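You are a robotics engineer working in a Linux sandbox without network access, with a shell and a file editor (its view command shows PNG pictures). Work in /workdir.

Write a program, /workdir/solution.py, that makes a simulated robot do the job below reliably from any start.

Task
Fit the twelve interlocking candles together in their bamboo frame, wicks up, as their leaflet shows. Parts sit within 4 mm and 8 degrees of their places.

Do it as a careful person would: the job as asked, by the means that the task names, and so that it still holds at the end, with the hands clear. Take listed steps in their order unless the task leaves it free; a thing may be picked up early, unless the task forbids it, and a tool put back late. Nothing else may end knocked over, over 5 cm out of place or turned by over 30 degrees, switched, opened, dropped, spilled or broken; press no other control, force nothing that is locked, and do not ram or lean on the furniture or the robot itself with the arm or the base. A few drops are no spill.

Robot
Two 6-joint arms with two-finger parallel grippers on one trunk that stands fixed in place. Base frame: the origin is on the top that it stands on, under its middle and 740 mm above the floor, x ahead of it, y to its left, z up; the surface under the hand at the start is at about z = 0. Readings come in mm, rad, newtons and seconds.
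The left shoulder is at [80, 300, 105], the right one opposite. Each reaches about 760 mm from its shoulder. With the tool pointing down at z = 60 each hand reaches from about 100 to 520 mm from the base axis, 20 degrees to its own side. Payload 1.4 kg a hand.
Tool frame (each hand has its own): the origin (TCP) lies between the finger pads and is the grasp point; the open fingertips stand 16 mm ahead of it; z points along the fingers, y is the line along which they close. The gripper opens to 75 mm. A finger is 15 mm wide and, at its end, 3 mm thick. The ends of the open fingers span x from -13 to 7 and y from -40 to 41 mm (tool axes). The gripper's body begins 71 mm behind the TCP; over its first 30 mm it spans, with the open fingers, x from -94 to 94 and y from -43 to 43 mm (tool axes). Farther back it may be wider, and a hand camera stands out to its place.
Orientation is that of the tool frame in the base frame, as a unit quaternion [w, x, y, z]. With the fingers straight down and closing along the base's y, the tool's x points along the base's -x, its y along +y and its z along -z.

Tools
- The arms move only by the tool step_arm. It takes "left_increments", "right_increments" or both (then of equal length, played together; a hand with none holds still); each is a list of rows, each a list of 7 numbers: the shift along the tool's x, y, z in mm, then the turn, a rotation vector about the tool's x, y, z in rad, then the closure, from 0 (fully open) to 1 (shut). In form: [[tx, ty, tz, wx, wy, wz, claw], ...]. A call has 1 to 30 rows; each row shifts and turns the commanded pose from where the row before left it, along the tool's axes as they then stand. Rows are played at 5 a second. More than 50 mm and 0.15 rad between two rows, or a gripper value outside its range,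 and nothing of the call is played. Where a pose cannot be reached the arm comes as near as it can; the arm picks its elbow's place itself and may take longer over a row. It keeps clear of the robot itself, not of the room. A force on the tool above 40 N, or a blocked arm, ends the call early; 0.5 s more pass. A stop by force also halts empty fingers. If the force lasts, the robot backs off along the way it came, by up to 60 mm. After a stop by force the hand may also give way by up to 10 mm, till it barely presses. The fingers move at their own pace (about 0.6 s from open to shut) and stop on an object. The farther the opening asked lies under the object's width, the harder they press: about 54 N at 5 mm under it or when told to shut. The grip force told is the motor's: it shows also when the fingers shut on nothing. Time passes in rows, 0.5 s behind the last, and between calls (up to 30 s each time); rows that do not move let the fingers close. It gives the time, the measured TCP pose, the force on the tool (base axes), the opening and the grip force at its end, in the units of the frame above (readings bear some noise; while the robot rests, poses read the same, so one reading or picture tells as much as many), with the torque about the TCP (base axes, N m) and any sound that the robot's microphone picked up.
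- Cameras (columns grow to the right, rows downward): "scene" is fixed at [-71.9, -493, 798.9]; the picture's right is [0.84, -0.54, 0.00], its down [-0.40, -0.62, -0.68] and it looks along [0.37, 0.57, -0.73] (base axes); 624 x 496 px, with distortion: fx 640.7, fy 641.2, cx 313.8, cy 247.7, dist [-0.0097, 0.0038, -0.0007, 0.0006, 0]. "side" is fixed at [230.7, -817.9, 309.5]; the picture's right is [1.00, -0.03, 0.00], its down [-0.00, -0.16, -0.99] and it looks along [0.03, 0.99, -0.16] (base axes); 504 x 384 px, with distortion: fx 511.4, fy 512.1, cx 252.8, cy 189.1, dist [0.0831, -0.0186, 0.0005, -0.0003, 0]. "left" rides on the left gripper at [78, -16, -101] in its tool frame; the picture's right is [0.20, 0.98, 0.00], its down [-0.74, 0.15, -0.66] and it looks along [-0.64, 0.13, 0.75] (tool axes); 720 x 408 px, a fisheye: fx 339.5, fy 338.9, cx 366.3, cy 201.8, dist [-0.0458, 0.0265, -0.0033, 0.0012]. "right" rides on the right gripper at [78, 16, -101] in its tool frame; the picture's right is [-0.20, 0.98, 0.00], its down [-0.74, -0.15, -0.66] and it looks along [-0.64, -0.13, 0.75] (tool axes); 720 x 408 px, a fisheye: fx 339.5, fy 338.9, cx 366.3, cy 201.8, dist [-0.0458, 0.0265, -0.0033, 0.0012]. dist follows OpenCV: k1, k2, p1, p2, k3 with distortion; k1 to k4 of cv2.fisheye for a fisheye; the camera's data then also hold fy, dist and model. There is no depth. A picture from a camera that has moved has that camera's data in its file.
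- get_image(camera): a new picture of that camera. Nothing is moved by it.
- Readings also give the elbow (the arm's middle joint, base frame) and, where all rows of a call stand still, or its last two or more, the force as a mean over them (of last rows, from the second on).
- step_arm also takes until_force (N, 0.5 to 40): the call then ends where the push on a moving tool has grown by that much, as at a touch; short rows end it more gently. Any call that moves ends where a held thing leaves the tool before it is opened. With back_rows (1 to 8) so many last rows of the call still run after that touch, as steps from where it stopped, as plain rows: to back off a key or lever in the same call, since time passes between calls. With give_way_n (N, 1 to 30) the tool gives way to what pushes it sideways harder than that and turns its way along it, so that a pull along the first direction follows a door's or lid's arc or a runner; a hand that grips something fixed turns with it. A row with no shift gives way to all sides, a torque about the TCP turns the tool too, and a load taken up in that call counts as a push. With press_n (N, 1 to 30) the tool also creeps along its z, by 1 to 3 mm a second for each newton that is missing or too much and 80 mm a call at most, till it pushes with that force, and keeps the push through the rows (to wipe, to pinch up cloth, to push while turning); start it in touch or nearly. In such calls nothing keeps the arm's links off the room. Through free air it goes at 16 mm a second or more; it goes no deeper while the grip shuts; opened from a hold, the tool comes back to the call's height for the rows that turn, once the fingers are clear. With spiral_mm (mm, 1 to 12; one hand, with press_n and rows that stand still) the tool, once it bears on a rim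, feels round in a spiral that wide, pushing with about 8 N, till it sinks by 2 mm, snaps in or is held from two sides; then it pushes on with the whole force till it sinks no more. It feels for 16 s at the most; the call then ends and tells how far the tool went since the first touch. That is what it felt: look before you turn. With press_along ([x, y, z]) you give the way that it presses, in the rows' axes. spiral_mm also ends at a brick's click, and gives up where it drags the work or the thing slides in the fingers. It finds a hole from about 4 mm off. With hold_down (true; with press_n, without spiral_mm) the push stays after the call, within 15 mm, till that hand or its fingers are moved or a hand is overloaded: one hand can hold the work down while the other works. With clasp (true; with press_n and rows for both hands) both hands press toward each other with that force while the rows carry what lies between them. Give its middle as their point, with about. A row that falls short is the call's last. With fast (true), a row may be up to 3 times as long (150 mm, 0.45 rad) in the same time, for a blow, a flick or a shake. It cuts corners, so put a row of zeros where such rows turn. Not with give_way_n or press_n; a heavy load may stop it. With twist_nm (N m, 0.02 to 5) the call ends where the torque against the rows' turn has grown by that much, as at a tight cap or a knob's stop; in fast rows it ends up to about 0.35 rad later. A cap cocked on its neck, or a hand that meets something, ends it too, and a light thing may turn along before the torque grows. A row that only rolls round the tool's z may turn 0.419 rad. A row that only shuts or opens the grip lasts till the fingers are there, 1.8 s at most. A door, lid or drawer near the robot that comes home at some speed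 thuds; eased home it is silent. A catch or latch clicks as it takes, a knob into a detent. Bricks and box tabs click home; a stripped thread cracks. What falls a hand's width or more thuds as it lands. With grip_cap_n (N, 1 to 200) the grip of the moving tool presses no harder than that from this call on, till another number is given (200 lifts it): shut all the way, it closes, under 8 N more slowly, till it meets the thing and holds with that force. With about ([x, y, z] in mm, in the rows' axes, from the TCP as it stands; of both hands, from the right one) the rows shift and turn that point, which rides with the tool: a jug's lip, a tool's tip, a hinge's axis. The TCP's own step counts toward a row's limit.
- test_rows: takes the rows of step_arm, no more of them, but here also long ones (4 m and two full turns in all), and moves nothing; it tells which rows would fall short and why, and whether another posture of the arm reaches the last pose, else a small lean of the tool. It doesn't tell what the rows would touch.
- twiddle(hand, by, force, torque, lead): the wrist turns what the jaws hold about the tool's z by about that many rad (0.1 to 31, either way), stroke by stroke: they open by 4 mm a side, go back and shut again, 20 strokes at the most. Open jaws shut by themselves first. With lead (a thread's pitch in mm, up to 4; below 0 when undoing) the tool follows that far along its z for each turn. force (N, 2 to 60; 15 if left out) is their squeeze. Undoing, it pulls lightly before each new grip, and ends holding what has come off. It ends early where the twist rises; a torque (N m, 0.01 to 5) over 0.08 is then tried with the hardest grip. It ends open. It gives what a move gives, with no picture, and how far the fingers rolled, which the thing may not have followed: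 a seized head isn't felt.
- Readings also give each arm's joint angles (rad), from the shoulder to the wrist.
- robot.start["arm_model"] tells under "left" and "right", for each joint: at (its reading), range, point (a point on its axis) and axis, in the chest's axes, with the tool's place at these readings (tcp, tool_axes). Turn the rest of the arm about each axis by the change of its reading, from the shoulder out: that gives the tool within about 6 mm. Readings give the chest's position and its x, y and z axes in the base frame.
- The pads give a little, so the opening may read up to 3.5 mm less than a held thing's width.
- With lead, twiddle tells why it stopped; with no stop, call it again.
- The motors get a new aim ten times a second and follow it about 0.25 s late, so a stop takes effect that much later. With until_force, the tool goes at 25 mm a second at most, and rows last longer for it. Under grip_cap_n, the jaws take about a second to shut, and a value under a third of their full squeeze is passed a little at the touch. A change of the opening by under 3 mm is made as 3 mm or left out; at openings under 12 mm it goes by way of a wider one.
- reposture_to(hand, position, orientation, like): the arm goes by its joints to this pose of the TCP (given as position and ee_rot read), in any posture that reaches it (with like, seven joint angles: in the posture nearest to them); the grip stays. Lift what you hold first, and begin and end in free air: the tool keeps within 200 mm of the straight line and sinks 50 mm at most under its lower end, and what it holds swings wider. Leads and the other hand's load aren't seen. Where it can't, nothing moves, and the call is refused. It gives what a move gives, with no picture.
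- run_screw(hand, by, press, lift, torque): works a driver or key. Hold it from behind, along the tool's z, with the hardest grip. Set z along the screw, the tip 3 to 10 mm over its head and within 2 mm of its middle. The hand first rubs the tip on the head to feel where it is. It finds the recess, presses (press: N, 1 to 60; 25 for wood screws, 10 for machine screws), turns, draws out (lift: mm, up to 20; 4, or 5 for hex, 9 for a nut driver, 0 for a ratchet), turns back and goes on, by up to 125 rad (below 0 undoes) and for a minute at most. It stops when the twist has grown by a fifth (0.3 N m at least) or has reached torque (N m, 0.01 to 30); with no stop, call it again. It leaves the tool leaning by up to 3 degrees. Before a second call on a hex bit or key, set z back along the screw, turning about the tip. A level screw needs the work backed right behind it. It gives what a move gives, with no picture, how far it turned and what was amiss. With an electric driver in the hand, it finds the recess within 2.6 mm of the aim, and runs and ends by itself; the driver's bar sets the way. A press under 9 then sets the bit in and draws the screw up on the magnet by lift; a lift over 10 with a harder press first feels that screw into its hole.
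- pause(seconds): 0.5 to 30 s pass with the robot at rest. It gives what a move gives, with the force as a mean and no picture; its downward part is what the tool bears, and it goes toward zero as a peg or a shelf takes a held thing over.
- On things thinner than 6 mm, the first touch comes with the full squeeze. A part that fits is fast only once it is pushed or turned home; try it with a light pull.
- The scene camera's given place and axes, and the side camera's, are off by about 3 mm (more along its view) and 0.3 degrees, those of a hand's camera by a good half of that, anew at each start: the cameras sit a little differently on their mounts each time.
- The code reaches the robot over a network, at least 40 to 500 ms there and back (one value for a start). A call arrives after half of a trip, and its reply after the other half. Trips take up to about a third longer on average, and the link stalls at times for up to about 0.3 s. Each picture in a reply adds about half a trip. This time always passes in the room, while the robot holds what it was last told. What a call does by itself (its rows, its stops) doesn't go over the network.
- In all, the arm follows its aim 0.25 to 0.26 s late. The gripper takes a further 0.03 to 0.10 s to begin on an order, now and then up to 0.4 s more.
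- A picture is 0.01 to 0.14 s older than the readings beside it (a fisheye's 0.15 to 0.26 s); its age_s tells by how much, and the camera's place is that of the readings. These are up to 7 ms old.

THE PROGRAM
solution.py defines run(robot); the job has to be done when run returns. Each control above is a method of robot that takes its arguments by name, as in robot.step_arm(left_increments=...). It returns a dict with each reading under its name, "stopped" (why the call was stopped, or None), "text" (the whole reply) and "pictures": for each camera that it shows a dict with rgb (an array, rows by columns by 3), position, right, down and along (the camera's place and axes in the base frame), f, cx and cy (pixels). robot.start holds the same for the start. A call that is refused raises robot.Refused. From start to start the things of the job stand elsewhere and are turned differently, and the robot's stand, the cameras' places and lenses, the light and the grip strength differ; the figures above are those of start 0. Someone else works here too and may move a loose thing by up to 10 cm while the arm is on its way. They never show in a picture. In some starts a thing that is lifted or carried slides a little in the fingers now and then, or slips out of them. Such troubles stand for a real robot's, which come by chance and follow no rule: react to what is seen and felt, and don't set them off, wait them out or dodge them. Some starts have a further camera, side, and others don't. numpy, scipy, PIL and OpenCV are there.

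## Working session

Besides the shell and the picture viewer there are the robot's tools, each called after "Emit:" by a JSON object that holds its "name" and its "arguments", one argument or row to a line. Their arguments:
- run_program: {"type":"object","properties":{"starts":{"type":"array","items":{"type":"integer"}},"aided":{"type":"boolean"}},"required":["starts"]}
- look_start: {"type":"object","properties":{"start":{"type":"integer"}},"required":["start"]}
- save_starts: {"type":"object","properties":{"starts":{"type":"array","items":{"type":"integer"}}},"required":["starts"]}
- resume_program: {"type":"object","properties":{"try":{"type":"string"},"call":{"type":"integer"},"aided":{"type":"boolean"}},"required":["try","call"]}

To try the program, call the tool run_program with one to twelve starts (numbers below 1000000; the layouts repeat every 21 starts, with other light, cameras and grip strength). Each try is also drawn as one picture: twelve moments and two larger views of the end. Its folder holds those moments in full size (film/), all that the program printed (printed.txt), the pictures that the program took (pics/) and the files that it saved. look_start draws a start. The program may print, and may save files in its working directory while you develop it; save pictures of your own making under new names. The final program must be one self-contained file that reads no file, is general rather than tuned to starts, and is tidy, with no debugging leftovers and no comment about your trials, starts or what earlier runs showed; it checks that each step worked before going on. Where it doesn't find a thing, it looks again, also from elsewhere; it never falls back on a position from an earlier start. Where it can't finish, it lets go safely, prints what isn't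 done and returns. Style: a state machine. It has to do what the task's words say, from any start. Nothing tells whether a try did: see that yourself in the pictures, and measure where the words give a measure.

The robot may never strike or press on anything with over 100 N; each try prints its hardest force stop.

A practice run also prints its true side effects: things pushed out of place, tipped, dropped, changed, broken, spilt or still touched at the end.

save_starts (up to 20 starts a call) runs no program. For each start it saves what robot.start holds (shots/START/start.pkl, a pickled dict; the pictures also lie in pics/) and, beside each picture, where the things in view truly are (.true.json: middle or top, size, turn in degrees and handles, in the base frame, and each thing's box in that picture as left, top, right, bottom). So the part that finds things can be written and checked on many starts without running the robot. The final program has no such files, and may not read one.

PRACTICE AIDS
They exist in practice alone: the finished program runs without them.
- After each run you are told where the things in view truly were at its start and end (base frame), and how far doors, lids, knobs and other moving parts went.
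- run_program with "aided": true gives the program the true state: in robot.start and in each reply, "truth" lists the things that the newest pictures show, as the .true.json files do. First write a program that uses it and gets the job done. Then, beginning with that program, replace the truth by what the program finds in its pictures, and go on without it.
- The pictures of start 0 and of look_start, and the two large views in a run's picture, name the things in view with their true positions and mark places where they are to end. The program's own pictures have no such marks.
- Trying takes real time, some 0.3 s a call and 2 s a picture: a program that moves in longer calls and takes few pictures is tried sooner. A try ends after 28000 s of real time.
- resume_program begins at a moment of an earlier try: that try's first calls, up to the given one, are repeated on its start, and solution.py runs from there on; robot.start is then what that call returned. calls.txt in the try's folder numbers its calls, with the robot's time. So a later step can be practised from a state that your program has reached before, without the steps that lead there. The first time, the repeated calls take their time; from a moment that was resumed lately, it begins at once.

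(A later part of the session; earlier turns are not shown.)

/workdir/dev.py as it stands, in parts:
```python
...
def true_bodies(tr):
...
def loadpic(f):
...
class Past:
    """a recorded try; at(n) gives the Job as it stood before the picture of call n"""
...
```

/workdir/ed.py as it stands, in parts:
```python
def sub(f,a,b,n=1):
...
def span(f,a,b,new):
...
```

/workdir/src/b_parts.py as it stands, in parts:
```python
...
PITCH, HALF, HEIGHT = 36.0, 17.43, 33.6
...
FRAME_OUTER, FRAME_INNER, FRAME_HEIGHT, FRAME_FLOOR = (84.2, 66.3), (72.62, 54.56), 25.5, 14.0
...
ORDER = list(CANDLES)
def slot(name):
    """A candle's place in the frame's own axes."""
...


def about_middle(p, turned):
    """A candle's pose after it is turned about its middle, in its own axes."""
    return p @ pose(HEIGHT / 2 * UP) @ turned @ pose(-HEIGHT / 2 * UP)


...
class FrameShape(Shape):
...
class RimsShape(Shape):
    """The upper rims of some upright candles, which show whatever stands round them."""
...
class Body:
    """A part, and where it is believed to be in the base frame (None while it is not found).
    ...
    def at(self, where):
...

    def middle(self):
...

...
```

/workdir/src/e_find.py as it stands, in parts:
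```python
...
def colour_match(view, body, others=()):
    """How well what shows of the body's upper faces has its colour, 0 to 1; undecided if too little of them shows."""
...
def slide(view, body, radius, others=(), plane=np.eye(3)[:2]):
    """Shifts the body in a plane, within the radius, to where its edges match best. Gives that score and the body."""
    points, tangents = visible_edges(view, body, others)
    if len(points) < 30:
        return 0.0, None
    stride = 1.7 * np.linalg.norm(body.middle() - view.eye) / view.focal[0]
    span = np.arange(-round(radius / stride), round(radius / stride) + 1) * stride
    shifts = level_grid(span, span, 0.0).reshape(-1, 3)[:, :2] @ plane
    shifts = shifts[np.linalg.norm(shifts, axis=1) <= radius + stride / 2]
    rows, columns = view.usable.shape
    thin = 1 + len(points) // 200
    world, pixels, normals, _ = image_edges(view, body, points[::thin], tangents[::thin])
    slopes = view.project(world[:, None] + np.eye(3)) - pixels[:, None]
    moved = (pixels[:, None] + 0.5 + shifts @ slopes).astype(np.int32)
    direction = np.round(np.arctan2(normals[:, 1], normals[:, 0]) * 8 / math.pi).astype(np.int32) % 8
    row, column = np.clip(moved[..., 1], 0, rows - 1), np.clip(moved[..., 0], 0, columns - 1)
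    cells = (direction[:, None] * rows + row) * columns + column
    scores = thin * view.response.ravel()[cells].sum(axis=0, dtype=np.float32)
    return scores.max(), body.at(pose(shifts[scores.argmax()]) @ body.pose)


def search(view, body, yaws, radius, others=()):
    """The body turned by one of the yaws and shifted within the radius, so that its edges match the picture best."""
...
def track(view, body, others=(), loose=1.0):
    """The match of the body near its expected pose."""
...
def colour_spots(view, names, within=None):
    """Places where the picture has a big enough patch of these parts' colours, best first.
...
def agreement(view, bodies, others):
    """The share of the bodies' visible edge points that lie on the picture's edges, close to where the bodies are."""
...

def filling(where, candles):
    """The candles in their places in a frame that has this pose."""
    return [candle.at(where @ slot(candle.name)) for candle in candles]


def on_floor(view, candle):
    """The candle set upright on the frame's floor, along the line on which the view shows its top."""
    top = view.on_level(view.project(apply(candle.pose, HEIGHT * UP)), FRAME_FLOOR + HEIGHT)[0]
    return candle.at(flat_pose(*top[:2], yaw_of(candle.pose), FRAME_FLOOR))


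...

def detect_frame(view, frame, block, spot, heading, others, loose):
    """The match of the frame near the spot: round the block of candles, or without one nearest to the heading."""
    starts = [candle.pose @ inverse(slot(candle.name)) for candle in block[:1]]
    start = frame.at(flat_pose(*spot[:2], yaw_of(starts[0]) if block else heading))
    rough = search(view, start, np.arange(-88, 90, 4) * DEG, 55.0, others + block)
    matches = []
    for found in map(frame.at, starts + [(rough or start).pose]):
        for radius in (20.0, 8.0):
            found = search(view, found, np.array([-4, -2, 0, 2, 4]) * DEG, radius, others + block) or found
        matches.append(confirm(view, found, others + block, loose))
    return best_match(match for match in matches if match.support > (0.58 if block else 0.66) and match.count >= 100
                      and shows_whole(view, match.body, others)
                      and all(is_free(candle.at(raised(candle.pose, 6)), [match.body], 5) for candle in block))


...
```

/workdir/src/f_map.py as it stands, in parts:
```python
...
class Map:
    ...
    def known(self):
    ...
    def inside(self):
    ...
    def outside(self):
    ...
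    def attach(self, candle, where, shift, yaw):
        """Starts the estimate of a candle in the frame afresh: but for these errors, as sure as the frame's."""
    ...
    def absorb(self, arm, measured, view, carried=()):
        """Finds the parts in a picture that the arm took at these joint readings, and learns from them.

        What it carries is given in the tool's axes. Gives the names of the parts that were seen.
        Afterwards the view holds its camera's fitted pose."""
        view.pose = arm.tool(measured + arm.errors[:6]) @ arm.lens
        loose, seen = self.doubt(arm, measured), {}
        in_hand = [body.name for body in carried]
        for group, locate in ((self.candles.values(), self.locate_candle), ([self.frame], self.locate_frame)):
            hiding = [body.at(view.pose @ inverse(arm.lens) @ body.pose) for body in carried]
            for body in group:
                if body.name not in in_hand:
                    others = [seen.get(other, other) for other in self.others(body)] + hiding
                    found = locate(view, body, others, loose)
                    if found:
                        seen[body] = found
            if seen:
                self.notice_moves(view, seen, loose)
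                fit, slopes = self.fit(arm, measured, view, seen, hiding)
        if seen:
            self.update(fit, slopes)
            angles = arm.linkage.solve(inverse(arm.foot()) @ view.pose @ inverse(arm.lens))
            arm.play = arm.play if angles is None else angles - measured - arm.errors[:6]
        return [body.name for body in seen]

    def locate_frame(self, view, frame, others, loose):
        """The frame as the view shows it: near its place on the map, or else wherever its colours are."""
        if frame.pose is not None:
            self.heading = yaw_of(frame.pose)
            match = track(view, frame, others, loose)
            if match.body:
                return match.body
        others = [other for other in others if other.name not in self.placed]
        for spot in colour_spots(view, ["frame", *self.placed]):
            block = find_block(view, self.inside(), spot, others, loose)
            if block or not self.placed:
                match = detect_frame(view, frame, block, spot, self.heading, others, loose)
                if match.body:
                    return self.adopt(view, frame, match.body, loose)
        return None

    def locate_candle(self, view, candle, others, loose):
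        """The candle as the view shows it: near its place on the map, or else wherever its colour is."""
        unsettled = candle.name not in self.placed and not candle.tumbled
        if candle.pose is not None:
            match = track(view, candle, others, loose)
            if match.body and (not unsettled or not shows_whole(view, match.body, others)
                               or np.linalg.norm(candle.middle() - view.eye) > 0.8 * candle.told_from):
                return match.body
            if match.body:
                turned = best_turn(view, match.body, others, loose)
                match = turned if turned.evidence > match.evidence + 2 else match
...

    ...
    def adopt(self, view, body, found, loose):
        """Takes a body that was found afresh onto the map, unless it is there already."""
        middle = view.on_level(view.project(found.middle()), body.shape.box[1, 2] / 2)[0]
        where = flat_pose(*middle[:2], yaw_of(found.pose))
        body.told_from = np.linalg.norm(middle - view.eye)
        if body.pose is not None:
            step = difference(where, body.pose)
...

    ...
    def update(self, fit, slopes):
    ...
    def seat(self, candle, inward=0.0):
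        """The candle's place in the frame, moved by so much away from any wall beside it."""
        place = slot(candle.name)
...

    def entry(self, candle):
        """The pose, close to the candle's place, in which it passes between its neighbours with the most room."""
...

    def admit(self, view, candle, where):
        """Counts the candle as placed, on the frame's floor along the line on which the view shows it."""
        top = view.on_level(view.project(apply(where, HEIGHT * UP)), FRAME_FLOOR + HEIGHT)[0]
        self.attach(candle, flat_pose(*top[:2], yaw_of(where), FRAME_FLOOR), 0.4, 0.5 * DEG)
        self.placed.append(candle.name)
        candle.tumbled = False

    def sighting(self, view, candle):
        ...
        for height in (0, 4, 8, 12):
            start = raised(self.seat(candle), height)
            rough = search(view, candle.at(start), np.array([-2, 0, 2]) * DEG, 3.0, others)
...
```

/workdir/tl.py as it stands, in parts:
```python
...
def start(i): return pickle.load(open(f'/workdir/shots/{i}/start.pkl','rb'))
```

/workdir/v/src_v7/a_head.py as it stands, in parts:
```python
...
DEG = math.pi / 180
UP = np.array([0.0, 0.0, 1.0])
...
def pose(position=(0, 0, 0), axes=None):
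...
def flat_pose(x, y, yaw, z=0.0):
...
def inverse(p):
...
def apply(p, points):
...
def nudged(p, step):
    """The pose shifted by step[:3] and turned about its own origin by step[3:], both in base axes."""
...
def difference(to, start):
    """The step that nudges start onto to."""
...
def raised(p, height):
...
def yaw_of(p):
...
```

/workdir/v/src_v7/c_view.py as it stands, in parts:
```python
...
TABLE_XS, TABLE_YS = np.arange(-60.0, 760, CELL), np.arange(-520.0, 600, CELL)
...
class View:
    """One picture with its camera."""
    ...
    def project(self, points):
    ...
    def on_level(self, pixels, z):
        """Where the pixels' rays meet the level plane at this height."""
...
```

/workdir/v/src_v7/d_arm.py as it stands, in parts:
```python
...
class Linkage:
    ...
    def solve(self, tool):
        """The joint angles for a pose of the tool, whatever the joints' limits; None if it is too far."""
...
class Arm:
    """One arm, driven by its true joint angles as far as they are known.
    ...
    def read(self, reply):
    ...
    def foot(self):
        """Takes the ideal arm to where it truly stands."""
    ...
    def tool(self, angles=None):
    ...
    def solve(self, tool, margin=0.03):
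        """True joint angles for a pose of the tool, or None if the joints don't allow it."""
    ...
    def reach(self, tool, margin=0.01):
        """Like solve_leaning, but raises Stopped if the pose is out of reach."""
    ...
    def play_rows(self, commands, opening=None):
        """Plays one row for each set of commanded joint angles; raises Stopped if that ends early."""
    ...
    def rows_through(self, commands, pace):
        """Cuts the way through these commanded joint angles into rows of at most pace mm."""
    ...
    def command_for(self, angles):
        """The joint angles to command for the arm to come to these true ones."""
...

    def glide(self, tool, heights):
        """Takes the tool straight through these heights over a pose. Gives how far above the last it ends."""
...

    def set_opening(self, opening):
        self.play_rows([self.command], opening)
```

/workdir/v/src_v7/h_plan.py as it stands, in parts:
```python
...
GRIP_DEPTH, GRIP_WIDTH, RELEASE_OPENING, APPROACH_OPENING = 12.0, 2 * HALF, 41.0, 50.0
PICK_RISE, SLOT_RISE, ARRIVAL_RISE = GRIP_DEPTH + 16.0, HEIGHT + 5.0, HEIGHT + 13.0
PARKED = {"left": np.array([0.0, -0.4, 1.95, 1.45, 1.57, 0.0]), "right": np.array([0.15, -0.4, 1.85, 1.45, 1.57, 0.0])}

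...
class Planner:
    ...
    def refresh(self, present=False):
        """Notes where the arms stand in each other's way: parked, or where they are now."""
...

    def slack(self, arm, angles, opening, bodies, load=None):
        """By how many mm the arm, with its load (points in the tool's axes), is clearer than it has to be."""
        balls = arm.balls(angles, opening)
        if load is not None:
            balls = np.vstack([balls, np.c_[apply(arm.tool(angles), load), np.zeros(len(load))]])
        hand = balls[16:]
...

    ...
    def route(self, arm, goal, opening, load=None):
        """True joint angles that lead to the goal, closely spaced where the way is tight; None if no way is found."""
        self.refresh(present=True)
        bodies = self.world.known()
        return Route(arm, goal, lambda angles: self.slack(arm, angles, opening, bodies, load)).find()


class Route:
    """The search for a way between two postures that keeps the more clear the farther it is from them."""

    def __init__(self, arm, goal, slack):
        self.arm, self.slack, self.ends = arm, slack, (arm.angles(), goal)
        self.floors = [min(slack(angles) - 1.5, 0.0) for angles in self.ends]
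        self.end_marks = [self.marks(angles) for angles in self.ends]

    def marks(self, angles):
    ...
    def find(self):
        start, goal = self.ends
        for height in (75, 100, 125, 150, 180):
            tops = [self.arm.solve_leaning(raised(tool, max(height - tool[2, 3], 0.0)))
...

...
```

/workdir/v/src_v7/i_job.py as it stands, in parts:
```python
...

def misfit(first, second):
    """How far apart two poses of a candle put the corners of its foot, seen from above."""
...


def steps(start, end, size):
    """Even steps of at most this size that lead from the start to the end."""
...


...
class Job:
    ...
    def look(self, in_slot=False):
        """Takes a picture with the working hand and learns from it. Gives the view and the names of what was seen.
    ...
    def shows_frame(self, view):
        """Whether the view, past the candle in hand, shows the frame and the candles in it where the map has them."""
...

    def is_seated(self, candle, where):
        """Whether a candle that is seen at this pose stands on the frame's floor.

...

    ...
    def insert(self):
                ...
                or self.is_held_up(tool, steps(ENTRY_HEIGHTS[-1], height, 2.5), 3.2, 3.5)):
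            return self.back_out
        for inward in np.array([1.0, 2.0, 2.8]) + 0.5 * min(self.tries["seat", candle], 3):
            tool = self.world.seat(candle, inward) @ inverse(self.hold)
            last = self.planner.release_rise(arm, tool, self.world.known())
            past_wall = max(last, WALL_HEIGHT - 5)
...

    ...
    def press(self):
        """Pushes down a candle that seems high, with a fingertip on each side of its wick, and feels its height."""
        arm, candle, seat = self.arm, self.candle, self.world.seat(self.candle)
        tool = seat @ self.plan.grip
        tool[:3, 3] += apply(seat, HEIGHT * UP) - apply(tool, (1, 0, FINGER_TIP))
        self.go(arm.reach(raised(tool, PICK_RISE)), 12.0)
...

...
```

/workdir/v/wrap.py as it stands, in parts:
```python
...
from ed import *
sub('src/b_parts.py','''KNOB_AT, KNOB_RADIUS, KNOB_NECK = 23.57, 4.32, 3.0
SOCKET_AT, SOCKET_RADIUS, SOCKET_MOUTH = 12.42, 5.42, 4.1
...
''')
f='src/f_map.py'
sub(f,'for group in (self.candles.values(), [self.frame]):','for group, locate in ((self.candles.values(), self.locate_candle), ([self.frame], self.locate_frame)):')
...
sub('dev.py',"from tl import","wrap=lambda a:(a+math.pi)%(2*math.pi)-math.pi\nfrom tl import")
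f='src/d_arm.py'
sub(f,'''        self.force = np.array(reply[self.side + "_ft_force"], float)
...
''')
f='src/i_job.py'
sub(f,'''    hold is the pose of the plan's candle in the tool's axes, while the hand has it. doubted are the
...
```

```bash
cd /workdir && export OMP_NUM_THREADS=1 OPENBLAS_NUM_THREADS=1 && python3 - <<'EOF'
from ed import *
span('src/e_find.py','def on_floor(','def detect_frame(','''def upright(view, body, level):
    """The body stood upright on this level, along the line on which the view shows its top."""
    height = body.shape.box[1, 2]
    top = view.on_level(view.project(apply(body.pose, height * UP)), level + height)[0]
    return body.at(flat_pose(*top[:2], yaw_of(body.pose), level))


def find_block(view, candles, near, others, loose):
    """The candles that are fitted together, as the view shows them somewhere near this point; or none."""
    within = np.hypot(TABLE_XS[:, None] - near[0], TABLE_YS - near[1]) < FrameShape.radius + 20
    anchors = (upright(view, candle.at(pose(spot - HEIGHT * UP)), FRAME_FLOOR) for candle in candles
               for spot in colour_spots(view, [candle.name], within)[:1 + 2 // len(candles)])
    for anchor in itertools.islice(anchors, 4):
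        to_frame = inverse(slot(anchor.name))
        rims = Body("rims", RimsShape(filling(to_frame, candles)), anchor.pose)
        rough = search(view, rims, np.arange(0, 360, 4) * DEG, 16.0, others)
        block = filling(rough.pose @ to_frame, candles) if rough else []
        if sum(colour_match(view, candle, others) for candle in block) > 0.15 * len(block):
            for index, candle in enumerate(block):
                match = track(view, candle, others + block[:index] + block[index + 1:], loose)
                block[index] = upright(view, match.body or candle, FRAME_FLOOR)
            if agreement(view, block, others) > 0.62:
                return block
    return []


''')
span('src/f_map.py','        if seen:\n            self.update(fit, slopes)','    def locate_candle(','''        if seen:
            self.update(fit, slopes)
            angles = arm.linkage.solve(inverse(arm.foot()) @ view.pose @ inverse(arm.lens))
            arm.play = arm.play if angles is None else angles - measured - arm.errors[:6]
        if self.frame in seen and self.placed and agreement(view, self.inside(), self.outside() + hiding) < 0.5:
            self.find_frame(view, self.outside() + hiding, loose)
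        return [body.name for body in seen]

    def locate_frame(self, view, frame, others, loose):
        """The frame as the view shows it: near its place on the map, or else wherever its colours are."""
        if frame.pose is not None:
            self.heading = yaw_of(frame.pose)
            match = track(view, frame, others, loose)
            if match.body:
                return match.body
        return self.find_frame(view, [other for other in others if other.name not in self.placed], loose)

    def find_frame(self, view, others, loose):
        """Finds the frame afresh, and the candles in it, which may have been pushed off their seats as one."""
        for spot in colour_spots(view, ["frame", *self.placed]):
            block = find_block(view, self.inside(), spot, others, loose)
            if block or not self.placed:
                found = detect_frame(view, self.frame, block, spot, self.heading, others, loose).body
                if found:
                    self.adopt(view, self.frame, found, loose)
                    onto_map = self.frame.pose @ inverse(upright(view, found, 0.0).pose)
                    places = {self.candles[candle.name]: onto_map @ candle.pose for candle in block}
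                    if sum(misfit(where, candle.pose) - 6 for candle, where in places.items()) > 0:
                        for candle, where in places.items():
                            self.attach(candle, where, 3.0, 3 * DEG)
                    return found
        return None

''')
sub('src/f_map.py','''        middle = view.on_level(view.project(found.middle()), body.shape.box[1, 2] / 2)[0]
        where = flat_pose(*middle[:2], yaw_of(found.pose))
        body.told_from = np.linalg.norm(middle - view.eye)
''','''        where = upright(view, found, 0.0).pose
        body.told_from = np.linalg.norm(body.at(where).middle() - view.eye)
''')
span('src/f_map.py','    def entry(self, candle):','        shifts = level_grid','''    def neighbours(self, candle):
        return [other for other in self.inside()
                if np.linalg.norm((slot(other.name) - slot(candle.name))[:3, 3]) < 1.6 * PITCH]

    def place(self, candle):
        """Where the candle belongs beside its neighbours, which stand a little or far off their seats."""
        seat, near = self.seat(candle), self.neighbours(candle)
        if not near:
            return seat
        step = np.mean([difference(other.pose, self.seat(other)) for other in near], axis=0)
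        pivot = pose(np.mean([self.seat(other)[:3, 3] for other in near], axis=0))
        return nudged(pivot, step * (1, 1, 0, 0, 0, abs(step[5]) > 4 * DEG)) @ inverse(pivot) @ seat

    def entry(self, candle):
        """The pose, close to the candle's place, in which it passes between its neighbours with the most room."""
        place, near = self.place(candle), self.neighbours(candle)
        if not near:
            return self.seat(candle, 1.0)
''')
span('src/f_map.py','        top = view.on_level(view.project(apply(where, HEIGHT * UP)), FRAME_FLOOR + HEIGHT)[0]','        self.placed.append','''        self.attach(candle, upright(view, candle.at(where), FRAME_FLOOR).pose, 0.4, 0.5 * DEG)
''')
sub('src/f_map.py','start = raised(self.seat(candle), height)','start = raised(self.place(candle), height)')
sub('src/f_map.py','''"""The candle's place in the frame, moved by so much away from any wall beside it."""''','''"""The candle's own place in the frame, moved by so much away from any wall beside it."""''')
# misfit moves to the parts
s=open('src/i_job.py').read(); i=s.index('def misfit('); j=s.index('def steps('); m=s[i:j]; open('src/i_job.py','w').write(s[:i]+s[j:])
sub('src/b_parts.py','def about_middle(',m+'def about_middle(')
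sub('src/e_find.py','''def filling(where, candles):
    """The candles in their places in a frame that has this pose."""
    return [candle.at(where @ slot(candle.name)) for candle in candles]


''','')
sub('src/e_find.py','''        to_frame = inverse(slot(anchor.name))
        rims = Body("rims", RimsShape(filling(to_frame, candles)), anchor.pose)
        rough = search(view, rims, np.arange(0, 360, 4) * DEG, 16.0, others)
        block = filling(rough.pose @ to_frame, candles) if rough else []
''','''        pattern = [candle.at(inverse(slot(anchor.name)) @ slot(candle.name)) for candle in candles]
        rough = search(view, Body("rims", RimsShape(pattern), anchor.pose), np.arange(0, 360, 4) * DEG, 16.0, others)
        block = [candle.at(rough.pose @ candle.pose) for candle in pattern] if rough else []
''')
# arm: follow poses
span('src/d_arm.py','    def glide(','    def set_opening','''    def follow(self, tools):
        """Takes the tool through these poses."""
        self.play_rows(self.rows_through([self.command_for(self.reach(tool)) for tool in tools], 40.0))

    def glide(self, tool, heights):
        """Takes the tool straight through these heights over a pose. Gives how far above the last it ends."""
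        self.follow([raised(tool, height) for height in heights])
        return self.tool()[2, 3] - tool[2, 3] - heights[-1]

''')
sub('src/i_job.py','''            return self.back_out
        for inward in''','''            return self.back_out
        if misfit(self.world.place(candle), self.world.seat(candle)) > 5:
            self.push_home(tool @ self.hold, height)
        for inward in''')
sub('src/i_job.py','''    def is_seated(''','''    def push_home(self, start, height):
        """Takes the candle in hand, which is hooked into the others at this height, and them with it to their seats."""
        seat = self.world.seat(self.candle, 1.0)
        way = [nudged(start, share * difference(seat, start)) for share in steps(0, 1, 1.5 / misfit(seat, start))]
        self.arm.follow([raised(where, height) @ inverse(self.hold) for where in way])
        for other in self.world.inside():
            self.world.attach(other, seat @ inverse(start) @ other.pose, 3.0, 3 * DEG)

    def is_seated(''')
sub('src/i_job.py','arm, candle, seat = self.arm, self.candle, self.world.seat(self.candle)\n        tool = seat @ self.plan.grip\n        tool[:3, 3] += apply(seat, HEIGHT * UP)','arm, candle, place = self.arm, self.candle, self.world.place(self.candle)\n        tool = place @ self.plan.grip\n        tool[:3, 3] += apply(place, HEIGHT * UP)')
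# A: room for a sliding load
sub('src/h_plan.py','HEIGHT + 5.0, HEIGHT + 13.0\n','HEIGHT + 5.0, HEIGHT + 22.0\nSLIDING_ROOM = 16.0\n')
sub('src/h_plan.py','''    def slack(self, arm, angles, opening, bodies, load=None):
        """By how many mm the arm, with its load (points in the tool's axes), is clearer than it has to be."""
''','''    def slack(self, arm, angles, opening, bodies, load=None, sag=0.0):
        """By how many mm the arm is clearer than it has to be, with its load (points in the tool's axes) sagging."""
''')
sub('src/h_plan.py','np.c_[apply(arm.tool(angles), load), np.zeros','np.c_[apply(arm.tool(angles), load) - sag * UP, np.zeros')
span('src/h_plan.py','''        """True joint angles that lead to the goal, closely''','class Route:','''        """True joint angles that lead to the goal, closely spaced where the way is tight; None if no way is found.

        Wherever a load goes sideways, it has room to hang lower, as it does when it slides in the fingers."""
        self.refresh(present=True)
        bodies, ends = self.world.known(), np.array([arm.tool()[:2, 3], arm.tool(goal)[:2, 3]])

        def slack(angles):
            sideways = np.linalg.norm(arm.tool(angles)[:2, 3] - ends, axis=1).min()
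            return self.slack(arm, angles, opening, bodies, load, min(sideways, SLIDING_ROOM))

        return Route(arm, goal, slack).find()


''')
sub('src/h_plan.py','(75, 100, 125, 150, 180)','(75, 100, 115, 130, 150, 180)')
EOF
cat > t57.py <<'EOF'
# the failed try's pictures, with the map of the repeat (022): is the pushed block found?
from dev import *
import time
P=Past('022_start116'); nominal=inverse(Arm(P,'left').reading)@View(P.start['pictures']['left']).pose
true=true_bodies([dict(name='bamboo candle',centre=[208,160,13],yaw=-86)]+[dict(name=k+' candle',centre=[x,y,31],yaw=w) for k,(x,y,w) in zip(ORDER,[(210,209,-84),(219,174,-84),(219,143,-80),(225,113,-79),(178,212,-87),(180,182,-87)])])
for k in (227,229,231,235,237,239,242,244,246,249,251,253):
  for lost in (0,1):
    J=P.at(169); W=J.world; A=J.arm; pic=loadpic('runs/021_start116/pics/%d_left'%k); A.reading=View(pic).pose@inverse(nominal); A.measured=A.linkage.solve(A.reading); A.play*=0; W.heading=yaw_of(W.frame.pose)
    if k>227: J.hold=hold
    P.get_image=lambda camera: dict(pictures=dict(left=pic))
    if lost:
        for b in W.inside()+[W.frame]: b.pose=None
    t=time.time(); v,seen=J.look(); hold=J.hold if k==227 else hold
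    if W.frame.pose is None: print(k,lost,'no frame %.1fs'%(time.time()-t)); continue
    e=[misfit(inverse(W.frame.pose)@c.pose,inverse(true['frame'].pose)@true[c.name].pose) for c in W.inside()]
    print(k,lost,' '.join(s[:3] for s in seen),'err',np.round(e),'shows',J.shows_frame(v),'%.1fs'%(time.time()-t))
EOF
python3 t57.py & (python3 t55.py v/fr2.pkl); wait
```

```text
227 0 gre ora blu red bla fra err [25. 23. 21. 18. 25. 25.] shows False 2.2s
227 1 no frame 1.8s
229 0 gre ora blu red bla fra err [25. 23. 21. 18. 25. 25.] shows False 3.3s
229 1 no frame 2.9s
231 0 gre fra err [4. 0. 2. 1. 1. 1.] shows True 4.0s
231 1 no frame 5.2s
235 0 gre whi ora bro red fra err [25. 30. 21. 18. 25. 25.] shows False 3.2s
235 1 gre ora bro red fra err [12. 11. 17. 21. 12. 12.] shows True 2.9s
237 0 gre ora blu bro bla fra err [0. 2. 4. 1. 1. 1.] shows True 2.0s
237 1 no frame 2.8s
239 0 gre red bla fra err [3. 4. 5. 3. 4. 3.] shows True 1.5s
239 1 gre red bla fra err [3. 3. 5. 3. 4. 3.] shows True 1.4s
242 0 gre ora bla fra err [4. 1. 1. 1. 6. 1.] shows True 1.9s
242 1 gre ora bla fra err [4. 1. 1. 1. 6. 1.] shows True 1.7s
244 0 gre ora blu bro fra err [4. 1. 1. 1. 6. 8.] shows True 1.8s
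244 1 gre ora blu bro fra err [4. 1. 1. 1. 6. 8.] shows True 1.7s
246 0 gre bla fra err [6. 5. 6. 9. 6. 5.] shows False 2.3s
246 1 gre bla fra err [6. 5. 6. 8. 5. 5.] shows True 2.1s
249 0 gre blu bla fra err [5. 1. 1. 1. 7. 1.] shows True 2.0s
249 1 gre blu bla fra err [6. 1. 1. 1. 7. 1.] shows True 2.0s
251 0 gre ora blu bro red fra err [3. 3. 5. 1. 1. 1.] shows True 2.0s
251 1 gre ora blu bro red fra err [3. 3. 5. 1. 1. 1.] shows True 1.9s
253 0 gre ora blu bla err [25. 23. 21. 18. 25. 25.] shows False 1.5s
253 1 no frame 1.3s
start47 80 1 noblock frame 1.00 block 1.00 dist 346 spot off [49]
start47 511 10 noblock frame 0.79 block 0.79 dist 245 spot off [63, 222, 106]
start47 513 10 noblock frame 0.85 block 0.79 dist 237 spot off [50, 206, 227]
start58 40 0 noframe frame 0.87 block 1.00 dist 266 spot off [44]
Counter({'found': 51, 'noblock': 3, 'noframe': 1}) 93
```

```bash
cd /workdir; ls; wc -l src/*
```

```text
__pycache__
ba.py
cam0.py
dbg.py
dev.py
drop.py
drop2.py
dropdbg.py
dropdbg2.py
e1.py
e2.py
e3.py
e4.py
ed.py
ends.txt
exp_base.py
kin0.py
lk.py
mk.sh
peek.py
pics
rec.py
runs
shots
solution.py
src
start0
t1.py
t10.py
t11.py
t12.py
t13.py
t14.py
t15.py
t16.py
t17.py
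t18.py
t19.py
t2.py
t20.py
t21.py
t22.py
t23.py
t24.py
t25.py
t26.py
t27.py
t28.py
t29.py
t3.py
t30.py
t31.py
t32.py
t33.py
t34.py
t35.py
t36.py
t37.py
t38.py
t39.py
t4.py
t40.py
t41.py
t42.py
t43.py
t44.py
t45.py
t46.py
t47.py
t48.py
t49.py
t5.py
t50.py
t51.py
t52.py
t53.py
t54.py
t55.py
t56.py
t57.py
t6.py
t7.py
t8.py
t9.py
tl.py
v
    94 src/a_head.py
   244 src/b_parts.py
   237 src/c_view.py
   285 src/d_arm.py
   288 src/e_find.py
   296 src/f_map.py
    56 src/g_room.py
   348 src/h_plan.py
   513 src/i_job.py
  2361 total
```

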